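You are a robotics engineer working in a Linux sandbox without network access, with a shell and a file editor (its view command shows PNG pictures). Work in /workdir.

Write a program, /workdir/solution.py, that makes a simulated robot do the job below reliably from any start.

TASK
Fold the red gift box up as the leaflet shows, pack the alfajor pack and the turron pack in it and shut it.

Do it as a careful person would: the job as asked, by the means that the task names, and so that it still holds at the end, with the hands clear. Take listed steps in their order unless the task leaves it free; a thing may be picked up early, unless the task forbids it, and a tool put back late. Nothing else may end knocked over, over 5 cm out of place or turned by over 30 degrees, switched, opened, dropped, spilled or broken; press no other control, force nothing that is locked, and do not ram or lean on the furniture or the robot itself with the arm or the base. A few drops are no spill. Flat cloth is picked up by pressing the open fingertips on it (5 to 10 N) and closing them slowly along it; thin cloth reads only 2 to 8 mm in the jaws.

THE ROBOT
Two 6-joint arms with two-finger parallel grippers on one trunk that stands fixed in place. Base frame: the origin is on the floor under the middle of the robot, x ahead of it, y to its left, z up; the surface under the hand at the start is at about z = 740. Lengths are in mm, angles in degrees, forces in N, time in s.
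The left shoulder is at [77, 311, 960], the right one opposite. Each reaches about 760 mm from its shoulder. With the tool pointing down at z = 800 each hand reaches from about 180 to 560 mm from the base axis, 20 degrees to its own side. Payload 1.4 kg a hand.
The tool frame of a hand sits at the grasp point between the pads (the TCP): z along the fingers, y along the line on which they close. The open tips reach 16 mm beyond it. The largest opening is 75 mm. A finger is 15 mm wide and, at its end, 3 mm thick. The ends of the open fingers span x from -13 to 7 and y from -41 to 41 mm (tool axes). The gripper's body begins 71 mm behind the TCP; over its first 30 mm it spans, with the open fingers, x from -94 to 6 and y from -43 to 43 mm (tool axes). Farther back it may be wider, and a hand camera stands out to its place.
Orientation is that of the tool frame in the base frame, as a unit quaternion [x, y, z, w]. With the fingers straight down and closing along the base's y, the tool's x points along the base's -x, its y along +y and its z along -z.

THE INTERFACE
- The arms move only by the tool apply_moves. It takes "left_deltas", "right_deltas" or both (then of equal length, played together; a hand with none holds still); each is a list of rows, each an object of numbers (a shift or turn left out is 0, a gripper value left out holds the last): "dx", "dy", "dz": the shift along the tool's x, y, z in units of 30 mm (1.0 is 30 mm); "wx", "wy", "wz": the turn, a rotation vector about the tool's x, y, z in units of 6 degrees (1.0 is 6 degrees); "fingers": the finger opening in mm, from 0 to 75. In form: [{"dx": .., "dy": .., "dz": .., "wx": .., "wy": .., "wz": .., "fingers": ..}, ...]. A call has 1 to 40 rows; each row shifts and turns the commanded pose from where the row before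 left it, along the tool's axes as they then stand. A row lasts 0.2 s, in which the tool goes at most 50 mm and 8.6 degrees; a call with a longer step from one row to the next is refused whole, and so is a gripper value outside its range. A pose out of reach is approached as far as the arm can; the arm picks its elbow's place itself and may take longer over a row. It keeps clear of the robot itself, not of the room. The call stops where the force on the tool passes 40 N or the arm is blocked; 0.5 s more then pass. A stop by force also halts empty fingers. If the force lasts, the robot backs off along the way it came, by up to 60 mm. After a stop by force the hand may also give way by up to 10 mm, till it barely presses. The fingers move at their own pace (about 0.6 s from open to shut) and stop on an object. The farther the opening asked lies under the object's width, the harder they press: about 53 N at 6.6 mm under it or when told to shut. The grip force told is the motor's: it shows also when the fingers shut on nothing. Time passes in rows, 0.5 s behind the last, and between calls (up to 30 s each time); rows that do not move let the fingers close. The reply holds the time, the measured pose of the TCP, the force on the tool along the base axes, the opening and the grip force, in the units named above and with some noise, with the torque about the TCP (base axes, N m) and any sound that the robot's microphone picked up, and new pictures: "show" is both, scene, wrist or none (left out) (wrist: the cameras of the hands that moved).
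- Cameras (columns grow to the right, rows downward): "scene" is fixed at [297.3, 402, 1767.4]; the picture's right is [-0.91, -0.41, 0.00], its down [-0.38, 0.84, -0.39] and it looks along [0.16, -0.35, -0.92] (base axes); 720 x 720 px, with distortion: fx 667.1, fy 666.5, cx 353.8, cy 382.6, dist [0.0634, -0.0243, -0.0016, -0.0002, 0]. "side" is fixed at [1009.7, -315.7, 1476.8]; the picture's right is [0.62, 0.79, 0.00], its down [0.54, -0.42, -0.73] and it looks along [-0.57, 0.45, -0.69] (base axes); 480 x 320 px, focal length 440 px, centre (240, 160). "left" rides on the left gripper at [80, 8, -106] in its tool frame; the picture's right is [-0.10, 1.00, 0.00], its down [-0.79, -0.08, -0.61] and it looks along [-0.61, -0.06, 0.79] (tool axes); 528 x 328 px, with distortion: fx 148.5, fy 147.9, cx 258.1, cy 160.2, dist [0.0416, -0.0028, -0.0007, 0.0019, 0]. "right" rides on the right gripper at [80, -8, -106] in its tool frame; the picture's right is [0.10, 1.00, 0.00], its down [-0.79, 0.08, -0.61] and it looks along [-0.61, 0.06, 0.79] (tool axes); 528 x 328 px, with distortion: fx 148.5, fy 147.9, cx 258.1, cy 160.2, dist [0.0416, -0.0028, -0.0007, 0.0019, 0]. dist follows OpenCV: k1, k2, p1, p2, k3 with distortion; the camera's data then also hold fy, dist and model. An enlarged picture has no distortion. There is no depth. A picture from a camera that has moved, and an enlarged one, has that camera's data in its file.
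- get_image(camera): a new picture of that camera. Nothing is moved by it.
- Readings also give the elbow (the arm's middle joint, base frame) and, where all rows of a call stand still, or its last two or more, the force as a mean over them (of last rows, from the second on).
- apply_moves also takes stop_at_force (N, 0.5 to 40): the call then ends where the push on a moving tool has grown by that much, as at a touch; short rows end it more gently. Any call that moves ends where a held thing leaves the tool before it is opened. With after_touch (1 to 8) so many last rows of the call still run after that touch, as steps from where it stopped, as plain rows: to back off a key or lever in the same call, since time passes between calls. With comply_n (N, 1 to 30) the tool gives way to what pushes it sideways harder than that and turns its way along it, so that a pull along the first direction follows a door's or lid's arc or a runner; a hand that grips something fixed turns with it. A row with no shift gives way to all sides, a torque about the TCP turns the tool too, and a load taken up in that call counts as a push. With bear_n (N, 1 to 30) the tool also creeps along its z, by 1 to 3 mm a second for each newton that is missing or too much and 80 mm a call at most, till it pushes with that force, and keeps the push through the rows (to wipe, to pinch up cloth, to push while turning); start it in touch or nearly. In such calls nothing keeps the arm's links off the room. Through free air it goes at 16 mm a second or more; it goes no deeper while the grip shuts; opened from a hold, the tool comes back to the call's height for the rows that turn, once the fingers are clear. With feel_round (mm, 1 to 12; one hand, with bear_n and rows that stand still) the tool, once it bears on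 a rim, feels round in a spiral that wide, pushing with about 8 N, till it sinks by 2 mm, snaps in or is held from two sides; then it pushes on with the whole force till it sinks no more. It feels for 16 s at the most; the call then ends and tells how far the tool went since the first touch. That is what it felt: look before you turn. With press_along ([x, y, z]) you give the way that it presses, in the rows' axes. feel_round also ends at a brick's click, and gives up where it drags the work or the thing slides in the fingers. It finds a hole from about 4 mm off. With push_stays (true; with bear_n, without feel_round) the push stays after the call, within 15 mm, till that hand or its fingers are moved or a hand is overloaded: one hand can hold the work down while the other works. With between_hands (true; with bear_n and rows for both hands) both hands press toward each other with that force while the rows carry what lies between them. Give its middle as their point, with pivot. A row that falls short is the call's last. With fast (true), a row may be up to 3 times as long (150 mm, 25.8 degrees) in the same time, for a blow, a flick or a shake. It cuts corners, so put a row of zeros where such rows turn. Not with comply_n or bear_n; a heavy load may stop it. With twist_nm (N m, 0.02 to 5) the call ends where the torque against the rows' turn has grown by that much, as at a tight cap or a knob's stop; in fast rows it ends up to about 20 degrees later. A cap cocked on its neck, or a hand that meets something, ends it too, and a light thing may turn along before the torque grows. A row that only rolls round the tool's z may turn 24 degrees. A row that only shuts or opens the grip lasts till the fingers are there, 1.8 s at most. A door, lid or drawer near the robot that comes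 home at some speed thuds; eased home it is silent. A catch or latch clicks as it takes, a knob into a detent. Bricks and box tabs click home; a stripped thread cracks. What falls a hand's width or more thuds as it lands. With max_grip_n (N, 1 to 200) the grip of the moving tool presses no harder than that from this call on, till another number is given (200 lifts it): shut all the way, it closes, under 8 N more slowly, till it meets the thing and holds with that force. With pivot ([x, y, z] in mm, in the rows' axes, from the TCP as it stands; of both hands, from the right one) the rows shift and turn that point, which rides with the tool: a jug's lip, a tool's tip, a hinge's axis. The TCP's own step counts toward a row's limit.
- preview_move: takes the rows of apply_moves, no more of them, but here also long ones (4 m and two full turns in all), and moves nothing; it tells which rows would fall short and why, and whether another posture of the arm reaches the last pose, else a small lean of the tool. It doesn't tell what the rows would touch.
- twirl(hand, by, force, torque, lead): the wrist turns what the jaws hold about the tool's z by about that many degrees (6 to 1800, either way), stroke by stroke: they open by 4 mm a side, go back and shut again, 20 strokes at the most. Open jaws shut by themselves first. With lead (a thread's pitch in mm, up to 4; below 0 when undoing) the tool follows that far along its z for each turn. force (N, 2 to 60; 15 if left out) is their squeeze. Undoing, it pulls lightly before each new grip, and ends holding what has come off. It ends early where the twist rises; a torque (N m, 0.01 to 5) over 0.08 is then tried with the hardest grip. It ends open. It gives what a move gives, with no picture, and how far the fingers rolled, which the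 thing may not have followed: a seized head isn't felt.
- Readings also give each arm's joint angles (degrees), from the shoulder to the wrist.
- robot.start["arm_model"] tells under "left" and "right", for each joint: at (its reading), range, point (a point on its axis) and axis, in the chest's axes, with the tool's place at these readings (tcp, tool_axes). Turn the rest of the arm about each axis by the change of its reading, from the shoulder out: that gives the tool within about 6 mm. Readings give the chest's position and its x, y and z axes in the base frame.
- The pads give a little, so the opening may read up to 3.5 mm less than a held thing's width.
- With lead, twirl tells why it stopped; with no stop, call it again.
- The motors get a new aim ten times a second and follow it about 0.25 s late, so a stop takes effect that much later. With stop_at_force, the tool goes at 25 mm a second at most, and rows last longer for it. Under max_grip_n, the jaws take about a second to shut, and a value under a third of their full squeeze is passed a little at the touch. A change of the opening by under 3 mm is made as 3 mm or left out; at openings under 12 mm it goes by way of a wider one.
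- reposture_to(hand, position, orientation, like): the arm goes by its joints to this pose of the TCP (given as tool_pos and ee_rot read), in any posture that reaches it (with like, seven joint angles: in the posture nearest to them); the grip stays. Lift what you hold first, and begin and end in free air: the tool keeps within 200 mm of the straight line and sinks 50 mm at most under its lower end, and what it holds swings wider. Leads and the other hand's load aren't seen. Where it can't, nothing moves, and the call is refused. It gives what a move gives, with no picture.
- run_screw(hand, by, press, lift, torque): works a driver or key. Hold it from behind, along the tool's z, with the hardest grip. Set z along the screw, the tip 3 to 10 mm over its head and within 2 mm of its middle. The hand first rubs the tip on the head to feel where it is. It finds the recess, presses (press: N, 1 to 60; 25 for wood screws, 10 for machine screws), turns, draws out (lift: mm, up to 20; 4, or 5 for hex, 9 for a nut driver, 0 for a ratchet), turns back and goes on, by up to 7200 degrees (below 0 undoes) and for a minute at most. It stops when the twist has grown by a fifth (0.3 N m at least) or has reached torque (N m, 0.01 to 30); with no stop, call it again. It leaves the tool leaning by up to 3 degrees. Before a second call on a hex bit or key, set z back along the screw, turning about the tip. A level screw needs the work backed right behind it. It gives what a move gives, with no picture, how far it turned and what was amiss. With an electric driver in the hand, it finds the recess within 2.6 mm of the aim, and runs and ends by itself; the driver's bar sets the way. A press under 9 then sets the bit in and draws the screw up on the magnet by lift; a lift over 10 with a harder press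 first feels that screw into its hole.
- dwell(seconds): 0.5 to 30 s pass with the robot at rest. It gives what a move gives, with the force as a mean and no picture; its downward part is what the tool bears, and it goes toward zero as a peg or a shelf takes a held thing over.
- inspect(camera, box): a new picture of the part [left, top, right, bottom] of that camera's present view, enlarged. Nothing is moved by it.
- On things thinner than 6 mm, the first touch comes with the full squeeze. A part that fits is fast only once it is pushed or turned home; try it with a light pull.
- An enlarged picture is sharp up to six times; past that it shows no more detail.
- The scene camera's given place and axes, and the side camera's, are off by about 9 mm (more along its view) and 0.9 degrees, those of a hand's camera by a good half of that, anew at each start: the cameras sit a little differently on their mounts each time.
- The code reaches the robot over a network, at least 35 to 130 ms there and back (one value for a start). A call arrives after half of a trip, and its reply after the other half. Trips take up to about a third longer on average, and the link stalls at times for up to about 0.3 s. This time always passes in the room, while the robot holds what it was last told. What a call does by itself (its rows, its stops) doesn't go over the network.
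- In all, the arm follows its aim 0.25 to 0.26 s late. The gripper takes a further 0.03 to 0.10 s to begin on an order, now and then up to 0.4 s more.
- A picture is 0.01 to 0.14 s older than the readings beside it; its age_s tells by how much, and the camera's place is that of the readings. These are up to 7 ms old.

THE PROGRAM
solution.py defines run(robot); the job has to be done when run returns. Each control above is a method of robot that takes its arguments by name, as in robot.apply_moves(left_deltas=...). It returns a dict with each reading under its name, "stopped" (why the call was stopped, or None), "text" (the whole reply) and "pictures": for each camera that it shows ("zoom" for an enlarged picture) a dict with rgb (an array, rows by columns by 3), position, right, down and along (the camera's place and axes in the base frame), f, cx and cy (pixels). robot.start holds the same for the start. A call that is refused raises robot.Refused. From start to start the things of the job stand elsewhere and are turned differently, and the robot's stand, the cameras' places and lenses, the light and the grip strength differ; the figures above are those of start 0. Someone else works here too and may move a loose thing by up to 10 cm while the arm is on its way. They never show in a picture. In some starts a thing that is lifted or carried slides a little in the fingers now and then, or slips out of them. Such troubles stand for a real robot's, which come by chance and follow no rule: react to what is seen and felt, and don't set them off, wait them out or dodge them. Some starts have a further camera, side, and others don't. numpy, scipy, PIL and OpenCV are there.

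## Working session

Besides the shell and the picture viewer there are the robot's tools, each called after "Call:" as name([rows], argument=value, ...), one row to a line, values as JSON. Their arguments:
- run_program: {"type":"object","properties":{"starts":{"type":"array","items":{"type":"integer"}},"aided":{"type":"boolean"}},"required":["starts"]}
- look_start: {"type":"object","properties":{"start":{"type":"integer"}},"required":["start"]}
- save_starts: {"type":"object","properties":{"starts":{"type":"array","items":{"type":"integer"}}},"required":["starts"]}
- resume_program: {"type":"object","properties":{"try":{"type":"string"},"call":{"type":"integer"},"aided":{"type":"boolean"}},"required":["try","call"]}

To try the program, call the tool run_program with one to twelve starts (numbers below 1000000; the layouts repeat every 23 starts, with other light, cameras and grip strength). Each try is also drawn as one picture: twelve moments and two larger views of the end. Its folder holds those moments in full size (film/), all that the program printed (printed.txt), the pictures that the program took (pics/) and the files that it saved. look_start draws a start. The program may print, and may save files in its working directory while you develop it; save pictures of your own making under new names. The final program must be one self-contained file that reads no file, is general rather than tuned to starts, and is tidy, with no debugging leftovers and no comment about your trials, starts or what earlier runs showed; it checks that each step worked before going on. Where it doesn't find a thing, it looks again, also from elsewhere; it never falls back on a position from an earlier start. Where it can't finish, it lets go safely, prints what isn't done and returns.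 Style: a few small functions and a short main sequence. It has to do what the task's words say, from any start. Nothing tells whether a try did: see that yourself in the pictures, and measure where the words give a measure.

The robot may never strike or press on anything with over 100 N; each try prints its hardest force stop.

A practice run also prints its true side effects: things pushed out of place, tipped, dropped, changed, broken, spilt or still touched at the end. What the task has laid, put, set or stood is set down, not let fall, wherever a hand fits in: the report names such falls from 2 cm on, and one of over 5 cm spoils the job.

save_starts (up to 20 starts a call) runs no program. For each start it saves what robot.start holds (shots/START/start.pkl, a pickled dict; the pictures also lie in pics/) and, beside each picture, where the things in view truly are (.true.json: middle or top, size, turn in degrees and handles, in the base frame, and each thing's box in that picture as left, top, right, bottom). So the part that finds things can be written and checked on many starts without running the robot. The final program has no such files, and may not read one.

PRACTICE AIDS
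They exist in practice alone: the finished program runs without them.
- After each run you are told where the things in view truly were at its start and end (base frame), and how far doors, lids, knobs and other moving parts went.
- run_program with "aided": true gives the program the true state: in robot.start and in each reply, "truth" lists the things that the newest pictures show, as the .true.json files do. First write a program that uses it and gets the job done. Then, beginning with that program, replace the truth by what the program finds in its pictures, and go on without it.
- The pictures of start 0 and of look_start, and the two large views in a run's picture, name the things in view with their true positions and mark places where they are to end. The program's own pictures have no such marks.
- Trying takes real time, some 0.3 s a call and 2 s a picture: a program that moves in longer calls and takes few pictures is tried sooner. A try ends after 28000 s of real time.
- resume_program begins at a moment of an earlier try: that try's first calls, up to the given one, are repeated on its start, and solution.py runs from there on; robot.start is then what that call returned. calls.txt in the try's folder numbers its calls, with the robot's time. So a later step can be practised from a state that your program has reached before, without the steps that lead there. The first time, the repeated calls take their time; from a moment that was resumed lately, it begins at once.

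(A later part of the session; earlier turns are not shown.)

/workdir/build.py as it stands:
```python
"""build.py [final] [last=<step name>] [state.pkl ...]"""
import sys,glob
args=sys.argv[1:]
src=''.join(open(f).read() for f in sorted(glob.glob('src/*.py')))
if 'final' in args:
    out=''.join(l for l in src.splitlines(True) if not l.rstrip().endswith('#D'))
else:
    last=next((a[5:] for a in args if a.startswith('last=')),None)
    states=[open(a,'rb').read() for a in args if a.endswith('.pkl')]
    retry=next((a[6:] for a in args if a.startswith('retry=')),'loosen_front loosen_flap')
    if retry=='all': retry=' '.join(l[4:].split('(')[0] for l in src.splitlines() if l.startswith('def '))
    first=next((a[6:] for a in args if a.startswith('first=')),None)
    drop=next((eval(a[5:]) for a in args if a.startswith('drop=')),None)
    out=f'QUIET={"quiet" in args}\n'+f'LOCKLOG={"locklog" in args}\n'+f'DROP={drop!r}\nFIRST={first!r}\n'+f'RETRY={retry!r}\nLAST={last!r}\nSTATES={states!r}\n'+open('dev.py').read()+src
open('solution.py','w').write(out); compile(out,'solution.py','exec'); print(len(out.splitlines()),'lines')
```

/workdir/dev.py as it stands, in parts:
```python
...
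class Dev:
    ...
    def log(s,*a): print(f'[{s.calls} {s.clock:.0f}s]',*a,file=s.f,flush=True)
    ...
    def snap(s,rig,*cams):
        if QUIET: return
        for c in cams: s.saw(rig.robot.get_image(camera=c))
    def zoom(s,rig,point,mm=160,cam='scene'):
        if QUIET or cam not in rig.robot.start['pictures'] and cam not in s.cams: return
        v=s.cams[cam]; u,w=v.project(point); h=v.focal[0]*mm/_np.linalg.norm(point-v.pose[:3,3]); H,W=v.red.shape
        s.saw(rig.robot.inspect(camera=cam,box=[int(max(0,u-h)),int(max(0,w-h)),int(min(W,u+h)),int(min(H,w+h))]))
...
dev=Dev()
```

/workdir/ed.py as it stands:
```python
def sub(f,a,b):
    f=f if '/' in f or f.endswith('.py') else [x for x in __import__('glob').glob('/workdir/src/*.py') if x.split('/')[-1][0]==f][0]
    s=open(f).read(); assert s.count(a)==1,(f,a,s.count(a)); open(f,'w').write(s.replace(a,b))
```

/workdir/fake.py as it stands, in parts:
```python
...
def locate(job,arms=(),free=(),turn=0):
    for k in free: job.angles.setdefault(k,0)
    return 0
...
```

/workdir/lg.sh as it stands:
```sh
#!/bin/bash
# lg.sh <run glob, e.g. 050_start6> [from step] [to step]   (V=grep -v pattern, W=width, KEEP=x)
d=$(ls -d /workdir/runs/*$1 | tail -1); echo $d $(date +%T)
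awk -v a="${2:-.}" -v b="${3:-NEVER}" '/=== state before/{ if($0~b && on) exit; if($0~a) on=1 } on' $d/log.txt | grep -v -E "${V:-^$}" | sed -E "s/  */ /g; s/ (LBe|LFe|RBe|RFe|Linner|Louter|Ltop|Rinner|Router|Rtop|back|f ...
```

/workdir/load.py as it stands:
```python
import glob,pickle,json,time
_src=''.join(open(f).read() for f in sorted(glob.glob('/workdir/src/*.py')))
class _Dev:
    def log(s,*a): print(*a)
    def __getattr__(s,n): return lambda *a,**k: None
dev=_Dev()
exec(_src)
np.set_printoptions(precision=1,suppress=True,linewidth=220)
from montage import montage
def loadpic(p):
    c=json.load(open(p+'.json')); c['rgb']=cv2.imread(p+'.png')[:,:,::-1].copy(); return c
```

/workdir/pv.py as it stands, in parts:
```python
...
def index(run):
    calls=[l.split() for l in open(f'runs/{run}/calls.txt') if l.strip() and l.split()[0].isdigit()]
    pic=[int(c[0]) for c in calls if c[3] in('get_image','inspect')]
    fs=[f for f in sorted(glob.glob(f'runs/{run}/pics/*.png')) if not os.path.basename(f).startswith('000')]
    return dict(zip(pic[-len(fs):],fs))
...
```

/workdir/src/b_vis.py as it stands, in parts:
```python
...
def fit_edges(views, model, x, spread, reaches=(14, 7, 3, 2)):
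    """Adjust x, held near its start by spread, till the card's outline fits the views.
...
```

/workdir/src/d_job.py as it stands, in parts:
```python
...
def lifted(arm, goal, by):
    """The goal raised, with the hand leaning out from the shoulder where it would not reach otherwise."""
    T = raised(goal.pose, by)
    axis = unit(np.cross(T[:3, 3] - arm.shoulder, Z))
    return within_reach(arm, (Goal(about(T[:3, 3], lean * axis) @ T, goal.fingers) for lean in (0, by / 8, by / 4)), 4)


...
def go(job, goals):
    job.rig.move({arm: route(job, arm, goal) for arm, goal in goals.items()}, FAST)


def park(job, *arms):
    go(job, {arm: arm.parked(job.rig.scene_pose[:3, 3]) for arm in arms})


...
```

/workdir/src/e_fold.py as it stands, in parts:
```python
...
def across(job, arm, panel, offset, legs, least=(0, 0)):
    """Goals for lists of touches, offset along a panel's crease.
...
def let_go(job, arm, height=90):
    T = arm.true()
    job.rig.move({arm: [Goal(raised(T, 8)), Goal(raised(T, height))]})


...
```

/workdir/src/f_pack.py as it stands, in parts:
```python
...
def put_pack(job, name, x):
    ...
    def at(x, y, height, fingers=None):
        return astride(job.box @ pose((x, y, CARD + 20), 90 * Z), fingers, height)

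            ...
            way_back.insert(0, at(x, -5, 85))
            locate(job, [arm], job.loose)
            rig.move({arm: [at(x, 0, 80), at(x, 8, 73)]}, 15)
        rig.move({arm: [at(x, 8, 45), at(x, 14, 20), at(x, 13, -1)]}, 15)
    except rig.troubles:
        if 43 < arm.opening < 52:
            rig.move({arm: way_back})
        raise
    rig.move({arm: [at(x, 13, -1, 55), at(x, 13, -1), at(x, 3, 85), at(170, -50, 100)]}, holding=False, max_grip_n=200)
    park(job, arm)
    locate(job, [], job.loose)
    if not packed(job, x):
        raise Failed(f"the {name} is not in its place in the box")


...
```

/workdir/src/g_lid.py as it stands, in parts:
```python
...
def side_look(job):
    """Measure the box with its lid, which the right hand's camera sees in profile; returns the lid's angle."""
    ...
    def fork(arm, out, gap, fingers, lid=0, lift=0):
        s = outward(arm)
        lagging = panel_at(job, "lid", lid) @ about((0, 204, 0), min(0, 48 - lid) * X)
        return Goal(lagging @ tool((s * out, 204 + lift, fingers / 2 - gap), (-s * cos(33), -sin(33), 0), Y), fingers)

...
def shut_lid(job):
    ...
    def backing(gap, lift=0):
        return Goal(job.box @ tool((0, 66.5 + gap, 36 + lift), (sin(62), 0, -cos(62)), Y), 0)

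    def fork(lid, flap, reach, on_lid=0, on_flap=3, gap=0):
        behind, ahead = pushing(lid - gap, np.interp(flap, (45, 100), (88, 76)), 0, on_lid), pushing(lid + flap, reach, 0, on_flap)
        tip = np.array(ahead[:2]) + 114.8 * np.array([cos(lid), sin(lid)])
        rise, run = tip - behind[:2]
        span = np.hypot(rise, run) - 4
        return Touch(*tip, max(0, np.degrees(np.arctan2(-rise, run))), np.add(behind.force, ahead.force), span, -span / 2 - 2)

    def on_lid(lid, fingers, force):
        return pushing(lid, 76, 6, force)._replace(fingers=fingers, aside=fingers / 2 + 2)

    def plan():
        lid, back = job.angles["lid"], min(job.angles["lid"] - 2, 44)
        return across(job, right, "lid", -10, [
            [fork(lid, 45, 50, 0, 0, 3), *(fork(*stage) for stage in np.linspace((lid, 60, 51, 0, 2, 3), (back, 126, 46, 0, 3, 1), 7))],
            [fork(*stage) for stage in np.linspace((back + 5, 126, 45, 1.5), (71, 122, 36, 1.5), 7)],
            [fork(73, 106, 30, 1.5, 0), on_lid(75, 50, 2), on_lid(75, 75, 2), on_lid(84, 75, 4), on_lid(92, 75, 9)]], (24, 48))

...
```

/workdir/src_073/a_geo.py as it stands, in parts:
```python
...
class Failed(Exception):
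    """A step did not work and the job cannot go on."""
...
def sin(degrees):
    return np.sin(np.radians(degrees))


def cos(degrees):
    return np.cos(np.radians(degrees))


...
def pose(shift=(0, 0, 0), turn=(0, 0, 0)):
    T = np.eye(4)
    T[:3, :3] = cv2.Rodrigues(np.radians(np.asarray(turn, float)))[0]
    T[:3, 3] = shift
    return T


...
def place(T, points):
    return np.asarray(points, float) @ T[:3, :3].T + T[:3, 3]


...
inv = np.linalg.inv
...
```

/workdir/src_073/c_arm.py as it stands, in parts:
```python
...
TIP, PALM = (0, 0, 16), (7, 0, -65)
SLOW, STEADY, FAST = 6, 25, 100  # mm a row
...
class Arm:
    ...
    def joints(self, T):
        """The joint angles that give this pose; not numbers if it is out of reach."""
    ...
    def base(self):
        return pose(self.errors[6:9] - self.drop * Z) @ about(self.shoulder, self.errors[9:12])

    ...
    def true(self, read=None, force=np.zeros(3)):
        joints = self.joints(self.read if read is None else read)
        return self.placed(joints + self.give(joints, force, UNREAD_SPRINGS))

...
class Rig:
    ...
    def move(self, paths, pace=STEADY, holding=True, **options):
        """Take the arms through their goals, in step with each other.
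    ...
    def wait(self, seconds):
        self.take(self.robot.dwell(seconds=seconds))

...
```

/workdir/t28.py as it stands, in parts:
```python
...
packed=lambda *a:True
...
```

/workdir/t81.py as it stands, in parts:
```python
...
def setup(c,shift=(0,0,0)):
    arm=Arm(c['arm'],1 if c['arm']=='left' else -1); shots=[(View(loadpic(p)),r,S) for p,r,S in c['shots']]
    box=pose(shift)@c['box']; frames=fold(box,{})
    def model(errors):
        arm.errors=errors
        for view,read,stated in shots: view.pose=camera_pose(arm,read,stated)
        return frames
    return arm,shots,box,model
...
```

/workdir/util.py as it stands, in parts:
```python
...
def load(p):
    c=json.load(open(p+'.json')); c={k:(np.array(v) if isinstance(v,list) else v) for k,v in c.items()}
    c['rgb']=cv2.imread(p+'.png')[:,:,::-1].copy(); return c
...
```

View /tmp/m.png

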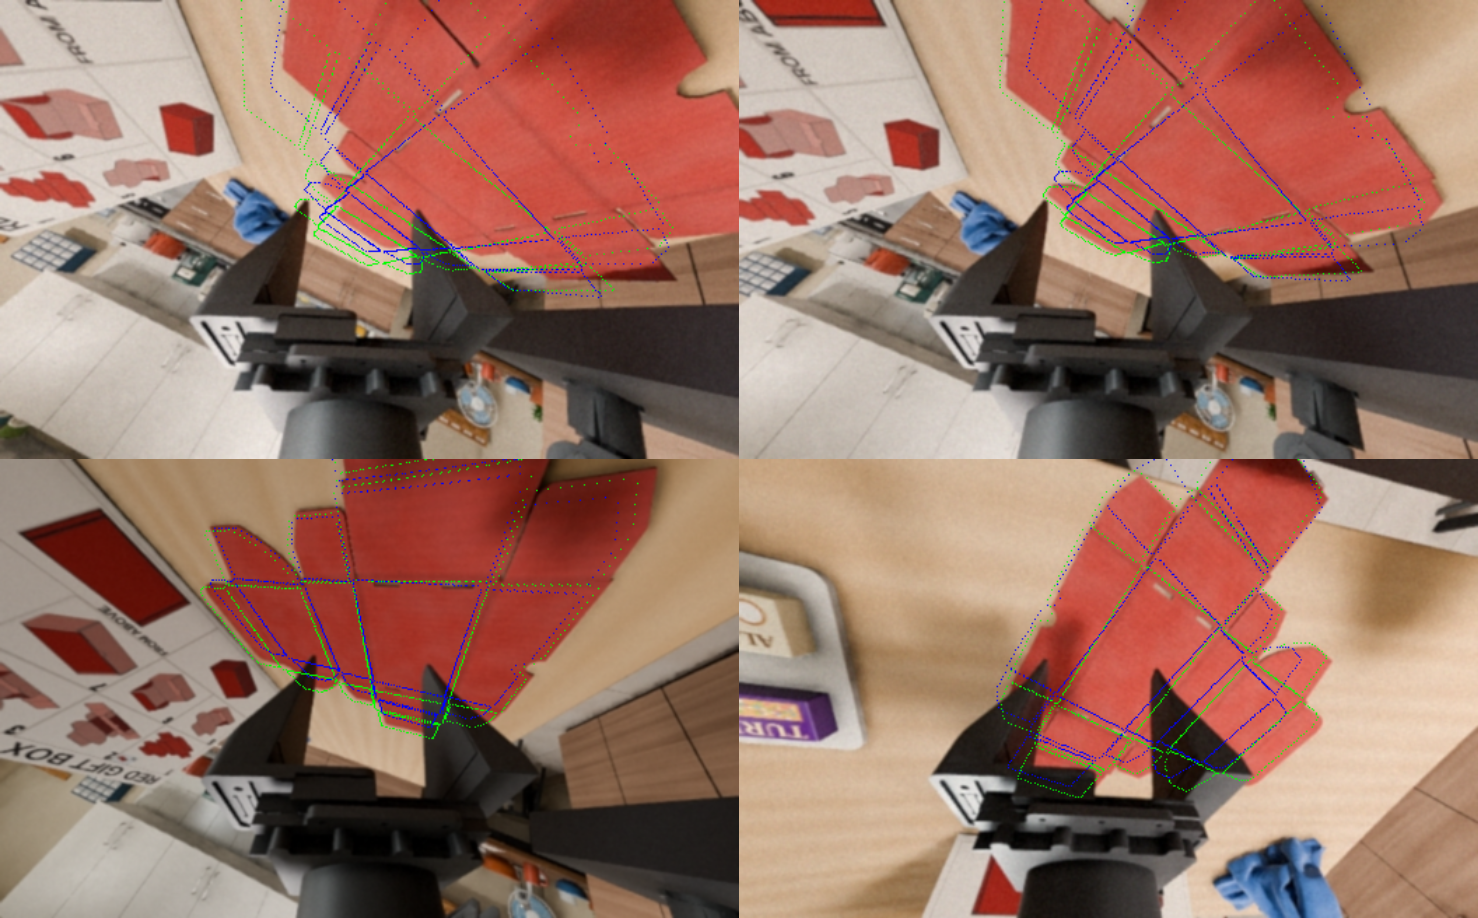

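```bash
cd /workdir && export OMP_NUM_THREADS=1 && cat > t84.py <<'EOF'
exec(open('t81.py').read().split("if __name__")[0])
for run,call,ref,k in(('074_start201',137,137,3),('074_start201',51,137,3),('074_start201',175,137,3),('074_start201',51,137,6)):
    c=next(c for c in C if c['run']==run and c['call']==call); e=next(c for c in C if c['run']==run and c['call']==ref)['errors']
    arm,shots,box,model=setup(c); frames=model(e); v,read,S=shots[k]; P=v.pose.copy(); best=None
    rng=np.random.default_rng(0)
    def m(x):
        v.pose=P@pose(x[:3],x[3:]); return frames
    for i in range(25):
        x,(n,)=fit_edges([v],m,rng.normal(0,1,6)*(15,15,15,4,4,4)*(i>0),np.array([30,30,30,6,6,6]),(24,16,12,6,3,2))
        if best is None or n>best[0]: best=n,x
        if n>200: break
    m(best[1]); T=v.pose@inv(pose(e[12:15],e[15:]))@inv(inv(read)@S); q=arm.joints(read)
    print(run,call,c['shots'][k][0],best,'q',q,'dq',arm.joints(inv(arm.base())@T)-q-e[:6],'prev q',arm.joints(shots[k-1][1]))
EOF
python3 t84.py; cat runs/074_start201/pics/$(ls runs/074_start201/pics | grep right.json | sed -n 12p)
```

```text
074_start201 137 runs/074_start201/pics/148_right (200, array([-28. ,  19.2,   7.4,  -3. ,  -2.6,  -2.3])) q [ 49.2  36.1  91.8  17.9  -4.5 -48.5] dq [-0.4  1.1 -7.3  1.6 -0.3 -0.3] prev q [ 35.   64.4  36.3  64.6 -36.4 -90.1]
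074_start201 51 runs/074_start201/pics/049_right (239, array([-19.5,  12.3,   5.7,  -2. ,  -1.8,  -1.5])) q [ 49.7  34.   95.1  16.6  -3.2 -48. ] dq [-0.4  0.8 -5.   1.1 -0.2 -0.3] prev q [ 35.4  61.6  40.5  62.4 -35.2 -89.7]
074_start201 175 runs/074_start201/pics/190_right (214, array([-20.7,  13.2,   4.5,  -2.2,  -1.7,  -1.8])) q [ 49.   35.1  87.2  23.1  -4.4 -48.5] dq [-0.4  1.  -5.5  1.3 -0.4 -0.5] prev q [ 34.3  62.5  36.9  66.3 -36.2 -91.3]
074_start201 51 runs/074_start201/pics/056_right (181, array([-1.9, -2.7, -0.5,  0.4, -0.4, -0.1])) q [ 47.4  60.   46.   76.2 -15.2  38. ] dq [ 0.  -0.9  2.1 -0.7  0.   0. ] prev q [69.  53.1 53.6 75.2 22.6 96.5]
{"position": [397.6, -47.6, 912.4], "right": [-0.8939, -0.1388, -0.4263], "down": [-0.4438, 0.4068, 0.7985], "along": [0.0626, 0.9029, -0.4252], "f": 148.5, "cx": 258.1, "cy": 160.2, "fy": 147.9, "dist": [0.0416, -0.0028, -0.0007, 0.0019, 0], "model": "radial", "age_s": 0.088}
```

```bash
cd /workdir && export OMP_NUM_THREADS=1 && cat > /tmp/e3.py <<'EOF'
from ed import sub
sub('c','''        """A view with the pose that the robot states for it."""
''','''        """A view with the pose that the robot states for it. A hand first comes to rest, as pictures are older than readings."""
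        if camera != "scene":
            self.wait(0.5)
''')
sub('f','''            locate(job, [arm], job.loose)
            rig.move({arm: [at(x, 0, 80), at(x, 8, 73)]}, 15)''','''            rig.move({arm: [at(x, 0, 80), at(x, 8, 73)]}, 15)''')
EOF
PYTHONPATH=. python3 /tmp/e3.py; for d in runs/07[234]*; do echo ${d##*/} $(awk '/before shut_lid/{on=1} on' $d/log.txt | grep "R tip" | grep -B0 -E "w 7[45].*" | awk 'NR==3' | sed -E 's/.*off//; s/  +/ /g') $(grep "side look" $d/log.txt | tail -1 | sed -E 's/.*\{//'); done; ls runs/074_start207/look_3*
```

```text
072_start121 -- 'lid': 112, 'flap': 88}
072_start122 -- 'lid': 87, 'flap': 89}
072_start123
072_start124 -- 'lid': 101, 'flap': 88}
072_start125 -- 'lid': 85, 'flap': 89}
072_start126
072_start134 -- 'lid': 90, 'flap': 87}
072_start140 -- 'lid': 86, 'flap': 89}
072_start141 -- 'lid': 87, 'flap': 87}
072_start142 -- 'lid': 89, 'flap': 92}
072_start143 -- 'lid': 88, 'flap': 92}
072_start158 -- 'lid': 87, 'flap': 89}
073_start184
073_start185 -- 'lid': 88, 'flap': 86}
073_start186 -- 'lid': 124, 'flap': 88}
073_start187 -- 'lid': 88, 'flap': 89}
073_start188 -- 'lid': 91, 'flap': 88}
073_start189 -- 'lid': 90, 'flap': 86}
073_start190 -- 'lid': 101, 'flap': 88}
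073_start191 -- 'lid': 88, 'flap': 92}
073_start192 -- 'lid': 61, 'flap': 65}
073_start193 -- 'lid': 87, 'flap': 93}
073_start194 -- 'lid': 88, 'flap': 90}
073_start195 -- 'lid': 90, 'flap': 89}
074_start196 -- 'lid': 87, 'flap': 88}
074_start197 -- 'lid': 87, 'flap': 88}
074_start198 -- 'lid': 128, 'flap': 88}
074_start199 -- 'lid': 89, 'flap': 90}
074_start200 -- 'lid': 90, 'flap': 89}
074_start201 -- 'lid': 86, 'flap': 86}
074_start202 -- 'lid': 88, 'flap': 86}
074_start203 -- 'lid': 90, 'flap': 89}
074_start204 -- 'lid': 88, 'flap': 92}
074_start205 -- 'lid': 87, 'flap': 88}
074_start206 -- 'lid': 88, 'flap': 91}
074_start207 -- 'lid': 90, 'flap': 92}
runs/074_start207/look_301_left.pkl
runs/074_start207/look_301_right.pkl
runs/074_start207/look_303_scene.pkl
runs/074_start207/look_305_left.pkl
runs/074_start207/look_305_right.pkl
runs/074_start207/look_310_scene.pkl
runs/074_start207/look_313_side.pkl
runs/074_start207/look_313_sidescene.pkl
runs/074_start207/look_318_side.pkl
runs/074_start207/look_318_sidescene.pkl
runs/074_start207/look_327_scene.pkl
runs/074_start207/look_330_side.pkl
runs/074_start207/look_330_sidescene.pkl
```

```bash
cd /workdir && export OMP_NUM_THREADS=1 && cat look.py; python3 - <<'EOF'
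import glob,cv2,pickle,numpy as np
ims=[]
for d in ('074_start207','074_start206'):
    f=sorted(glob.glob(f'/workdir/runs/{d}/look_*_side.pkl'))[-1]; L=pickle.load(open(f,'rb')); im=cv2.imdecode(L['jpg'],1)
    ims.append(cv2.resize(im[40:240,130:400],None,fx=2.8,fy=2.8,interpolation=cv2.INTER_CUBIC))
cv2.imwrite('/tmp/m.png',np.hstack(ims))
EOF
```

```text
"""look.py run call[_cam] ... : montage of kept looks with the model drawn"""
exec(open('load.py').read())
import sys
def load_look(p):
    d=pickle.load(open(p,'rb')); rgb=cv2.imdecode(d['jpg'],1)[...,::-1].astype(np.float32)
    v=View.__new__(View); vars(v).update(d['view']); v.rgb=rgb; r,g,b=np.moveaxis(rgb,2,0)
    v.red=(r-g)/(r+g+20); v.warm=(r-b)/(r+b+20); v.card=np.where(v.red>0.28,1.0,np.where(v.red>0.03,-1.0,0.0))
    if 'scene' in p:
        for a,T in zip((Arm('left',1),Arm('right',-1)),d['reads']): v.overlook(np.array(a.chain(a.joints(T)))[:,:3,3],70)
    return v,d
def draw(v,box,angles,col=(0,255,0),im=None):
    im=np.ascontiguousarray(v.rgb[...,::-1].astype(np.uint8)) if im is None else im
    for n,F in fold(box,angles).items():
        if n: cv2.polylines(im,[np.int32(v.project(place(F,np.linspace(OUTLINES[n],np.roll(OUTLINES[n],-1,0),5,axis=1).reshape(-1,3))).clip(-3000,3000))],True,col,1)
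    return im
if __name__=='__main__' and sys.argv[0].endswith('look.py'):
    ims=[]; run=None
    for a in sys.argv[1:]:
        if 'start' in a: run=a; continue
        for p in sorted(glob.glob(f'runs/{run}/look_{int(a):03d}_*.pkl')):
            v,d=load_look(p); im=draw(v,d['box'],d['angles'])
            if 'scene' in p:
                c=v.project(d['box'][:3,3]); h=int(v.focal[0]*380/np.linalg.norm(d['box'][:3,3]-v.pose[:3,3])); im=cv2.copyMakeBorder(im,500,500,500,500,0)[int(c[1])+500-h:int(c[1])+500+h,int(c[0])+500-h:int(c[0])+500+h]; im=cv2.resize(im,(528,528))
            im=cv2.copyMakeBorder(im,0,528-im.shape[0],0,0,0); cv2.putText(im,p[5:-4],(4,14),0,0.5,(255,255,0),1); ims.append(im)
    n=min(3,len(ims)); ims+=[ims[0]*0]*(-len(ims)%n)
    cv2.imwrite('/tmp/m.png',np.vstack([np.hstack(ims[i:i+n]) for i in range(0,len(ims),n)]))
```

View /tmp/m.png

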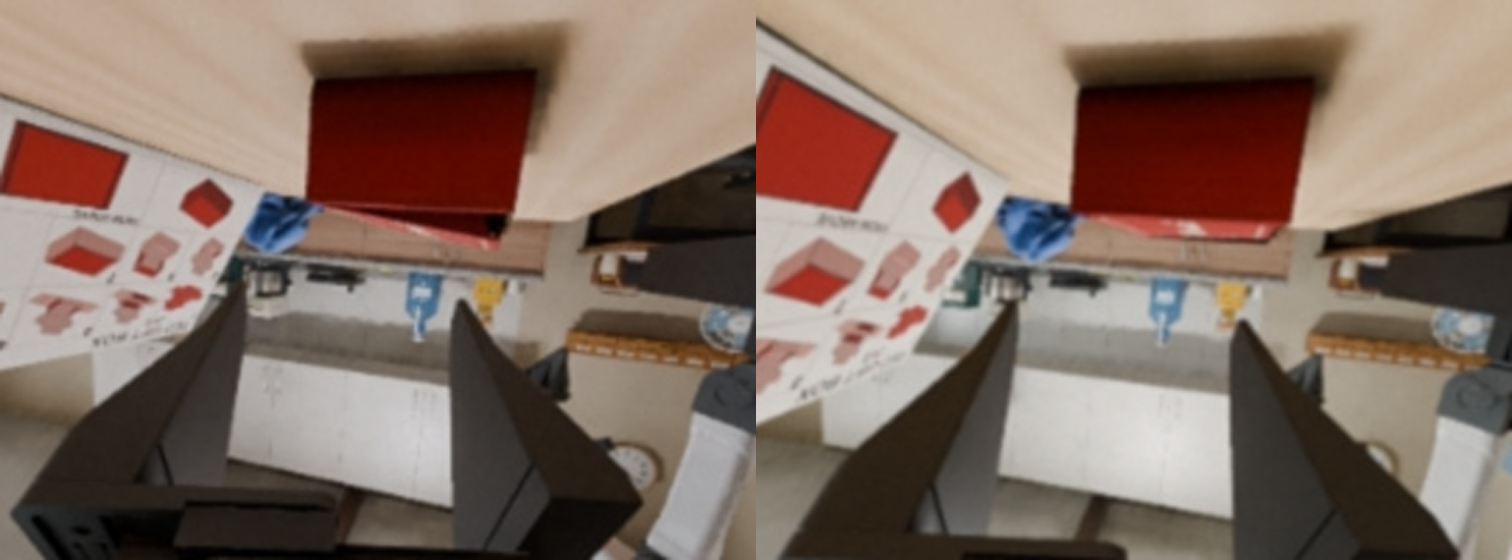

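```bash
cd /workdir && for d in runs/07[234]*; do echo ${d##*/} $(awk '/before shut_lid/{on=1} on' $d/log.txt | grep -E "[RL] tip" | awk '/L tip/{n++; if(n==3) print prev} {prev=$0}' | sed -E 's/.*off//; s/  +/ /g'); done; cat runs/074_start207/film/*.json 2>/dev/null | head -3
```

```text
072_start121 [ 1.4 -1.4 -2.3] F [-1.1 -1.7 8.8] w 74.7 g 0
072_start122 [ 3.6 -1.2 -2.3] F [-1.6 -1.2 10.6] w 74.9 g 0
072_start123
072_start124 [ 1.7 0. -3.7] F [0.9 0.6 3.6] w 75.0 g 0
072_start125 [ 1.7 -2.4 -3.6] F [-1.1 -2.2 10.2] w 75.1 g 0
072_start126
072_start134 [ 3.1 0.2 -2.2] F [-0.2 -0.2 10.5] w 74.9 g 0
072_start140 [ 2.6 -1.5 -2.9] F [1.7 0.4 4.3] w 75.0 g 0
072_start141 [ 0.4 1.3 -0.8] F [-0.1 -0.4 7.4] w 74.9 g 0
072_start142 [ 2.1 -2.3 -3.4] F [-0.2 -1.9 8.1] w 75.0 g 0
072_start143 [ 0.2 -1.3 -3.4] F [ 0.2 -0.9 6.4] w 75.1 g 0
072_start158 [ 1.9 -1.5 -2.6] F [ 0.3 -2.4 6.5] w 74.9 g 1
073_start184
073_start185 [ 2.1 -1.6 -2.5] F [-0.4 -2.3 9.9] w 75.0 g 0
073_start186 [1.7 3.4 1.2] F [-0.3 0.7 8.8] w 74.7 g 1
073_start187 [ 1.1 0.4 -1.4] F [-0.4 -0.3 7.9] w 74.9 g 0
073_start188 [ 3.2 0.3 -2.7] F [-0.6 -1.6 9.3] w 74.9 g 0
073_start189 [ 1.5 -2.5 -3.6] F [ 0.6 -0.4 5.1] w 75.0 g 0
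073_start190 [ 3.8 -0.8 -2.1] F [-1.2 -1.4 11.5] w 74.7 g 0
073_start191 [ 2.5 -0.9 -2.2] F [ 0.5 -1.1 8.6] w 75.0 g 0
073_start192 [4.6 2.4 1.8] F [-0.4 -1.1 11.3] w 74.9 g 0
073_start193 [ 5.2 -0.4 -1.9] F [ 0.2 -0.7 10.2] w 74.9 g 0
073_start194 [ 3.1 -1.1 -2.6] F [-0.8 -0.9 7.4] w 74.9 g 1
073_start195 [ 0.3 -2.5 -2. ] F [-1. -1.9 9.7] w 74.9 g 0
074_start196 [ 1.6 -0.3 -1.6] F [-0.1 -1.3 8.8] w 75.0 g 1
074_start197 [ 0.7 -0.8 -1.1] F [-1. -1.4 10.7] w 75.1 g 0
074_start198 [ 2.4 -2.4 -1.9] F [-0.8 -0.8 10.9] w 74.9 g 0
074_start199 [-0.9 0.6 -2.2] F [-0.7 -1. 8.4] w 75.0 g 0
074_start200 [ 2.2 0.1 -3.5] F [0.6 0.5 8.6] w 75.0 g 0
074_start201 [ 3.6 -0.8 0.4] F [ 0. -2.3 9.5] w 74.9 g 0
074_start202 [ 2.1 -0.8 -0.5] F [-0.5 -1. 10.1] w 74.8 g 0
074_start203 [ 2.9 -2.2 -2.9] F [-0.5 -2.1 12.4] w 75.0 g 0
074_start204 [ 3.2 -1.6 -3.4] F [ 0. -0.5 7. ] w 75.0 g 0
074_start205 [ 3.8 -0.6 -1.3] F [ 0.9 -1.3 10. ] w 74.9 g 0
074_start206 [ 1.9 -3.6 -2.6] F [-1. -1.8 11.2] w 74.7 g 0
074_start207 [6.1 2.3 8.1] F [-2.8 -5.9 18.7] w 74.6 g 0
```

```bash
cd /workdir && export OMP_NUM_THREADS=1 && cat > t85.py <<'EOF'
import re,glob,numpy as np
np.set_printoptions(precision=1,suppress=True,linewidth=200)
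R=[]
for d in sorted(glob.glob('runs/07[234]*')):
    L=open(d+'/log.txt').read()
    if 'before fold_flap' not in L: continue
    for a,b in (('pack_alfajor','pack_turron'),('pack_turron','fold_flap')):
        S=L[L.index('before '+a):L.index('before '+b)]
        x,y,a=map(float,re.findall(r'scene fit \[ *([\d.]+) +([-\d.]+) *\] ([-\d.]+)',S)[-1])
        t=[np.array(m[1].split(),float) for m in re.finditer(r'R tip \[(.*?)\].* w 4[5-9]',S)][-1]
        a=np.radians(a); R.append((round(-(t[0]-x)*np.sin(a)+(t[1]-y)*np.cos(a)+2,1),round(t[2]-748.5,1),d[5:]))
R.sort(); print([(float(a),float(b),c) for a,b,c in R[:6]]); print(np.percentile([r[0] for r in R],(5,25,50,75,95)), np.percentile([r[1] for r in R],(0,5,25,50,75,95,100)))
EOF
python3 t85.py
```

```text
[(-2.2, 3.2, '074_start207'), (3.2, -0.2, '072_start142'), (3.8, -0.3, '074_start202'), (3.8, 0.9, '073_start194'), (4.0, -1.6, '073_start191'), (4.5, 0.6, '072_start143')]
[ 3.8  7.1 10.2 11.8 13.7] [-2.3 -2.  -0.5  1.   2.5  5.   7.2]
```

```bash
cd /workdir && export OMP_NUM_THREADS=1 && cat > /tmp/e4.py <<'EOF'
from ed import sub
s=open('src/g_lid.py').read()
a=s.index('    def plan():\n        lid, back')
s=s[:a]+'''    def plan(lid):
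        back = min(lid - 2, 44)
        return across(job, right, "lid", -10, [
            [fork(lid, 45, 50, 0, 0, 3), *(fork(*stage) for stage in np.linspace((lid, 60, 51, 0, 2, 3), (back, 126, 46, 0, 3, 1), 7))],
            [*(fork(*stage) for stage in np.linspace((back + 5, 126, 45, 1.5), (71, 122, 36, 1.5), 7)), fork(73, 106, 30, 1.5, 0), on_lid(75, 50, 2)],
            [on_lid(75, 75, 2), on_lid(84, 75, 4), on_lid(92, 75, 9)]], (24, 48))

    go(job, {left: backing(30, 50)})
    rig.move({left: [backing(30), backing(10), backing(-6)]}, 15)
    job.box = job.box @ pose(-5 * Y)
    tucked = side_look(job) > 72
    bend, tuck, shut = plan(min(job.angles["lid"], 72))
    go(job, {right: lifted(right, (shut if tucked else bend)[0], 30)})
    if not tucked:
        rig.move({right: bend}, 10, holding=False)
        dev.snap(job.rig, "right")  #D
        rig.move({right: tuck}, SLOW, holding=False)
        dev.snap(job.rig, "right")  #D
    rig.move({right: shut}, SLOW, holding=False)
    ajar = (place(right.true(force=right.force), TIP) - place(shut[-1].pose, TIP))[2] > 4.5
    rig.move({left: [backing(30), backing(40, 70)]})
    rig.wait(4)
    let_go(job, right, 60)
    job.angles.update(lid=90, flap=90)
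    park(job, left)
    locate(job)
    if side_look(job) < 77 or ajar:
        raise Failed("the lid is not shut")
    park(job, right)
    dev.zoom(job.rig, job.box[:3, 3], 200)  #D
'''
open('src/g_lid.py','w').write(s)
sub('f','''    rig.move({arm: [at(x, 13, -1, 55),''','''    reached = place(arm.true(force=arm.force), TIP)
    rig.move({arm: [at(x, 13, -1, 55),''')
sub('f','''    if not packed(job, x):
''','''    if not packed(job, x) or place(inv(job.box), reached)[1] < -1:
''')
EOF
PYTHONPATH=. python3 /tmp/e4.py; python3 build.py quiet retry=all && timeout 500 python3 t28.py "[0]" | tail; ./lg.sh 074_start199 loosen_flap raise_back | cut -c1-170; V="tip|truth" ./lg.sh 074_start198 close_right pack_alf | cut -c1-170
```

```text
1744 lines
0 t=400 raise_front_wall [  6 246 228 170   7  30]; fold_left_ears [  6 168 219 350  99  27]; fold_flap [  1 261 300 721  99  82]
/workdir/runs/074_start199 08:06:32
[105 142s] === state before loosen_flap call 105
[106 144s] L tip [362.2 446.7 772. ] off [2. -5.3 -0. ] F [-0.2 0.6 0.9] w 67.0 g 0
[107 144s] scene fit [390.6 176.9] 6.7 [243, 243, 243] {}
[108 144s] hand fit [390.1 177.1] 6.4 81 {}
[109 146s] L tip [358.8 447.3 742.5] off [-0.9 -1.5 0.5] F [0. -0.4 3. ] w 67.0 g 0
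[110 147s] L tip [360.5 448.7 743.1] off [0.8 -0.1 1. ] F [1.9 1.2 13.1] w 67.0 g 0
[111 147s] L tip [360. 448.9 741.5] off [0.3 0.2 -0.5] F [0.8 0.2 17.9] w 67.0 g 0
[112 148s] L tip [361. 448.6 742.3] off [1.3 -0.2 0.2] F [1.1 1.4 24.2] w 67.0 g 0
[112 148s] drop [-0.7] [True, True, True]
[113 151s] L tip [361.4 444.4 745.8] off [1. 2.3 -0.1] F [1.7 2.3 22.9] w 57.1 g 11
[114 155s] L tip [359.4 432.2 767.7] off [-2.4 2.3 1.3] F [-2.5 -1.1 25.8] w 55.2 g 7
[114 155s] pinch 1 True
[115 157s] L tip [358. 433.3 838. ] off [-1.4 1.1 0.3] F [0.2 -0.4 -0.6] w 67.3 g 0
/workdir/runs/074_start198 08:06:32
[219 375s] === state before close_right_side call 219
[220 375s] scene fit [439.7 126.5] -83.8 [250, 250, 250] {'back': 65}
[226 390s] scene fit [439.5 126.5] -83.7 [260, 261, 261] {'back': 78}
[227 390s] hand fit [437.3 124.8] -83.5 133 {'back': 78}
[233 409s] scene fit [438.5 130.7] -84.5 [246, 245, 244] {'back': 72, 'right outer': 28}
[234 409s] hand fit [441.5 129.8] -84.6 173 {'back': 72, 'right outer': 28}
[239 417s] drop [-0.1] [True, True, True]
[267 475s] !! stopped in row 13 (right hand): the held thing left the tool; the commanded pose is now the measured one
[272 482s] !! heard: click, click
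[276 491s] === state before close_left_side call 276
[278 493s] scene fit [438.2 128.7] -84.4 [127, 127, 127] {}
[279 493s] hand fit [441.9 128.3] -83.8 71 {}
[285 513s] scene fit [440.8 69.8] -83.7 [96, 96, 95] {'left outer': 18}
[287 513s] hand fit [436.8 67.4] -84.2 139 {'left outer': 30}
[294 534s] !! heard: click, click
[295 535s] !! stopped in row 1 (left hand): the held thing left the tool; the commanded pose is now the measured one
```

```bash
cd /workdir && ./lg.sh 074_start199 loosen_front loosen_flap | tail -32 | cut -c1-170; V="truth" ./lg.sh 074_start198 close_right close_left | sed -n '18,60p' | cut -c1-170;  grep -c . /dev/null; for d in runs/07[234]*; do echo -n "$(grep -c 'pinch .* False' $d/log.txt) "; done
```

```text
[82 111s] R tip [393.5 94.9 746.3] off [0.4 -0.2 0.4] F [0.5 -1.8 9.5] w 0.0 g 46
[82 111s] drop [-1.0, -6.3] [True, True, True]
[83 112s] L tip [354.9 444. 744.6] off [1.3 0.9 0. ] F [2.8 2.7 7.1] w 0.0 g 46
[83 112s] R tip [408.2 88.4 745.8] off [-7.1 -5.2 -0.4] F [-4.5 -0.6 7.7] w 0.0 g 46
[84 113s] L tip [352.6 442.2 812.8] off [-0.9 -0.9 -0.6] F [0.7 0. -0.4] w 0.0 g 46
[84 113s] R tip [408.2 86.4 813.5] off [-1.1 -0.8 -0.7] F [-1.1 -0.7 -0.5] w 0.0 g 45
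[85 113s] scene fit [392.2 178.7] 7.2 [266, 266, 266] {}
[86 117s] R tip [229. -483.5 965.1] off [-1.5 -0.7 5.1] F [-0.1 -0.5 0.6] w 0.0 g 46
[87 119s] L tip [377.3 83. 773. ] off [-2.3 3.9 1.1] F [-1.7 1.1 0.1] w 75.0 g 0
[88 119s] scene fit [392.3 178.7] 7.2 [257, 257, 257] {}
[89 119s] hand fit [394. 178.8] 7.5 118 {}
[90 122s] L tip [380.1 79.7 742.8] off [-1.7 0.5 0.9] F [-1. -0.4 0.8] w 75.0 g 0
[91 123s] L tip [381.9 78.5 741.7] off [0.2 -0.7 -0.2] F [0.9 -0.4 9.8] w 75.0 g 0
[92 123s] L tip [382.6 77.7 742.3] off [0.9 -1.5 0.4] F [1.5 -0.1 19.2] w 75.0 g 0
[93 124s] L tip [382.9 77.4 742. ] off [1.1 -1.8 0.1] F [1.6 -1.4 22.6] w 75.0 g 0
[93 124s] drop [-0.8] [True, True, True]
[94 126s] !! stopped in row 4 (left hand): the force on the tool passed its limit at 40 N (the readings are from after the stop); the commanded pose is now the measured o
[94 126s] L tip [380.2 85.7 741. ] off [-0.7 -0.1 -5.2] F [0.1 -0.5 2.6] w 62.8 g 0
[94 126s] pinch 1 False
[95 127s] L tip [378.9 84.9 807.7] off [-1.3 -0.8 -3.4] F [1. -0.4 -1.1] w 74.8 g 0
[96 129s] L tip [383. 81.8 773.4] off [1.2 2.6 1. ] F [0.5 -0.4 0.5] w 74.8 g 0
[97 129s] scene fit [391.6 181.1] 6.8 [258, 258, 258] {}
[98 129s] hand fit [393.5 180.7] 7.0 124 {}
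[99 131s] L tip [379.2 79.7 741. ] off [-1.4 -1.4 -1.4] F [-1.6 0.4 2.2] w 74.8 g 0
[100 132s] L tip [380.8 78. 741.6] off [0.2 -3.1 -0.9] F [0.9 -1.2 10.5] w 74.8 g 0
[101 133s] L tip [381.8 77.5 743.1] off [1.2 -3.6 0.6] F [1.1 -1.4 23.8] w 74.8 g 0
[102 134s] L tip [381.7 77.9 742. ] off [1.1 -3.3 -0.4] F [1.2 -0.6 24.8] w 74.8 g 0
[102 134s] drop [-1.4] [True, True, True]
[103 136s] L tip [379.9 85.4 745.7] off [0.2 -2.4 -0.9] F [1.9 -1.3 27.9] w 62.0 g 15
[104 140s] L tip [373.7 98.4 768.1] off [-4.4 -3. -1.4] F [-1.2 6.1 30.5] w 61.4 g 11
[104 140s] pinch 1.7 True
[105 142s] L tip [373.3 94.3 834.8] off [-0.4 -4. -3.3] F [0.2 0.8 -0.3] w 75.0 g 0
[235 412s] R tip [451.5 -65. 775.3] off [-0.5 0.3 0.1] F [-1. 0.8 0.6] w 0.0 g 38
[236 414s] L tip [439.3 148.6 747.3] off [-0.3 -1.2 0.7] F [0.3 0.3 0.4] w 0.0 g 37
[237 415s] L tip [439.4 149.4 746.3] off [-0.2 -0.3 -0.3] F [-0.3 1. 8.8] w 0.0 g 38
[238 416s] L tip [440.2 149.6 746.5] off [0.6 -0.1 0. ] F [-0.1 2. 15.2] w 0.0 g 38
[239 417s] L tip [440.5 149.8 746.5] off [0.9 0.1 -0. ] F [-0.2 3.8 19.2] w 0.0 g 37
[239 417s] drop [-0.1] [True, True, True]
[240 424s] R tip [475.2 57.5 808.8] off [2.7 0.1 2.4] F [-0.5 -2. 5.1] w 47.2 g 1
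[241 426s] L tip [434.6 201.8 823.5] off [-0.1 -0.7 -1.8] F [1.6 -1.1 -0.2] w 0.0 g 38
[242 429s] L tip [422.7 168.2 837.2] off [1.2 1.3 0.9] F [-0.4 0.2 -0.1] w 20.1 g 0
[243 433s] L tip [436.2 167.8 808.5] off [-2.5 -0.7 5. ] F [-1.6 3.8 16.6] w 20.1 g 1
[244 437s] L tip [452.5 168.5 810.8] off [0.9 -1.3 7.3] F [-2.4 3.7 17.1] w 19.8 g 0
[245 442s] R tip [472.8 57.1 762.3] off [-0.1 4.3 0.8] F [0.3 1.1 2. ] w 33.7 g 1
[246 443s] R tip [476.2 45.7 764.4] off [2.3 3. 3.4] F [0.1 2. 1.4] w 8.6 g 51
[247 445s] R tip [475.2 45.7 763.1] off [1.1 5.2 2.1] F [0. 0.9 0.2] w 10.6 g 6
[248 446s] R tip [476. 46.3 763.1] off [1.9 5.8 4.1] F [-2.2 -0.1 7.3] w 10.6 g 7
[249 447s] R tip [476.5 46.5 761.5] off [2.4 6.1 4.5] F [-1.2 1.9 7. ] w 10.6 g 7
[250 448s] R tip [477.3 46.8 762. ] off [3.2 6.3 5. ] F [-2.5 -0.5 14.8] w 10.2 g 6
[251 449s] R tip [478.1 47.9 763.5] off [4. 7.5 6.5] F [-0.4 1.5 18.5] w 10.2 g 6
[252 450s] R tip [477.3 45.8 761.8] off [3.2 5.3 4.8] F [-3.4 -3.1 23.9] w 10.6 g 6
[253 451s] R tip [476. 44.7 759. ] off [1.9 4.2 2. ] F [-4.3 -2.8 27.3] w 10.6 g 6
[254 452s] R tip [476.6 46.5 758.7] off [2.5 6. 1.7] F [1.1 3.1 27.9] w 10.2 g 6
[255 454s] R tip [475.7 45.2 757.2] off [1.6 4.7 0.2] F [-1. 0.4 29.9] w 10.2 g 6
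[256 458s] R tip [475.7 46. 762.1] off [2.1 0.5 1.1] F [0.8 0.2 0.2] w 8.6 g 41
[257 459s] R tip [474.6 44.6 762.5] off [0.5 3.8 1.5] F [-0.2 0.2 0. ] w 10.2 g 5
[258 460s] R tip [474.7 44.9 761.9] off [0.7 4.1 2.9] F [-0.8 -0.2 4.6] w 10.2 g 4
[259 461s] R tip [475.3 45.2 760.5] off [1.2 4.4 3.5] F [-2.5 -0.8 9.4] w 10.2 g 6
[260 462s] R tip [476. 46.5 761.7] off [1.9 5.7 4.7] F [-4.3 0.2 15.2] w 10.2 g 4
[261 463s] R tip [477.4 47.1 763.2] off [3.3 6.3 6.2] F [-2.1 -1.2 20.9] w 10.2 g 5
[262 464s] R tip [476.6 47.1 762.9] off [2.5 6.3 5.9] F [-3.5 -0.9 25.1] w 10.2 g 5
[263 465s] R tip [474.6 44. 757.9] off [0.6 3.2 0.9] F [-4.1 -2.6 25.7] w 10.2 g 5
[264 466s] R tip [475.3 45.5 757.9] off [1.3 4.7 0.9] F [-0.6 2. 29.1] w 10.2 g 4
[265 470s] R tip [474.2 45.4 761.1] off [0.6 -0.4 0.1] F [0.2 -0.7 -0.3] w 8.6 g 46
[266 472s] R tip [473.6 44.2 760.9] off [-0.4 3.9 -0.1] F [-0.1 0.9 0.6] w 9.9 g 5
[267 475s] !! stopped in row 13 (right hand): the held thing left the tool; the commanded pose is now the measured one
[267 475s] L tip [429.8 168.9 810.1] off [-8.6 -2.3 6.6] F [-0.7 0. 0.3] w 20.1 g 0
[268 477s] L tip [432.2 169. 809.2] off [-6.2 -2.2 5.7] F [-2.5 2.4 17.9] w 20.5 g 1
[269 478s] R tip [474.1 43. 760.7] off [0. 2.6 1.7] F [0.6 -0.1 5.9] w 9.6 g 2
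[270 479s] R tip [474.1 43. 759.7] off [-0. 2.7 2.7] F [-3.9 -1.8 11.5] w 9.6 g 4
[271 480s] R tip [475.5 44.1 762.1] off [1.4 3.7 5.1] F [-4.1 -2.3 19.4] w 9.6 g 3
[272 482s] !! heard: click, click
[272 482s] R tip [475.7 44.8 761.1] off [1.6 4.5 4.1] F [-2.3 0.5 18.8] w 9.6 g 3
[273 484s] R tip [473.8 44.9 839.2] off [0.2 -0.5 -0.8] F [0. 0.6 -0.9] w 29.4 g 0
[274 485s] L tip [428.1 169.6 827.6] off [-2.6 0.6 -3.1] F [0.2 0.6 -0.8] w 20.1 g 0
0
0 0 0 1 1 0 0 0 1 2 0 4 0 0 0 0 0 0 0 1 0 0 2 1 1 2 0 1 1 0 0 1 3 0 1 2 
```

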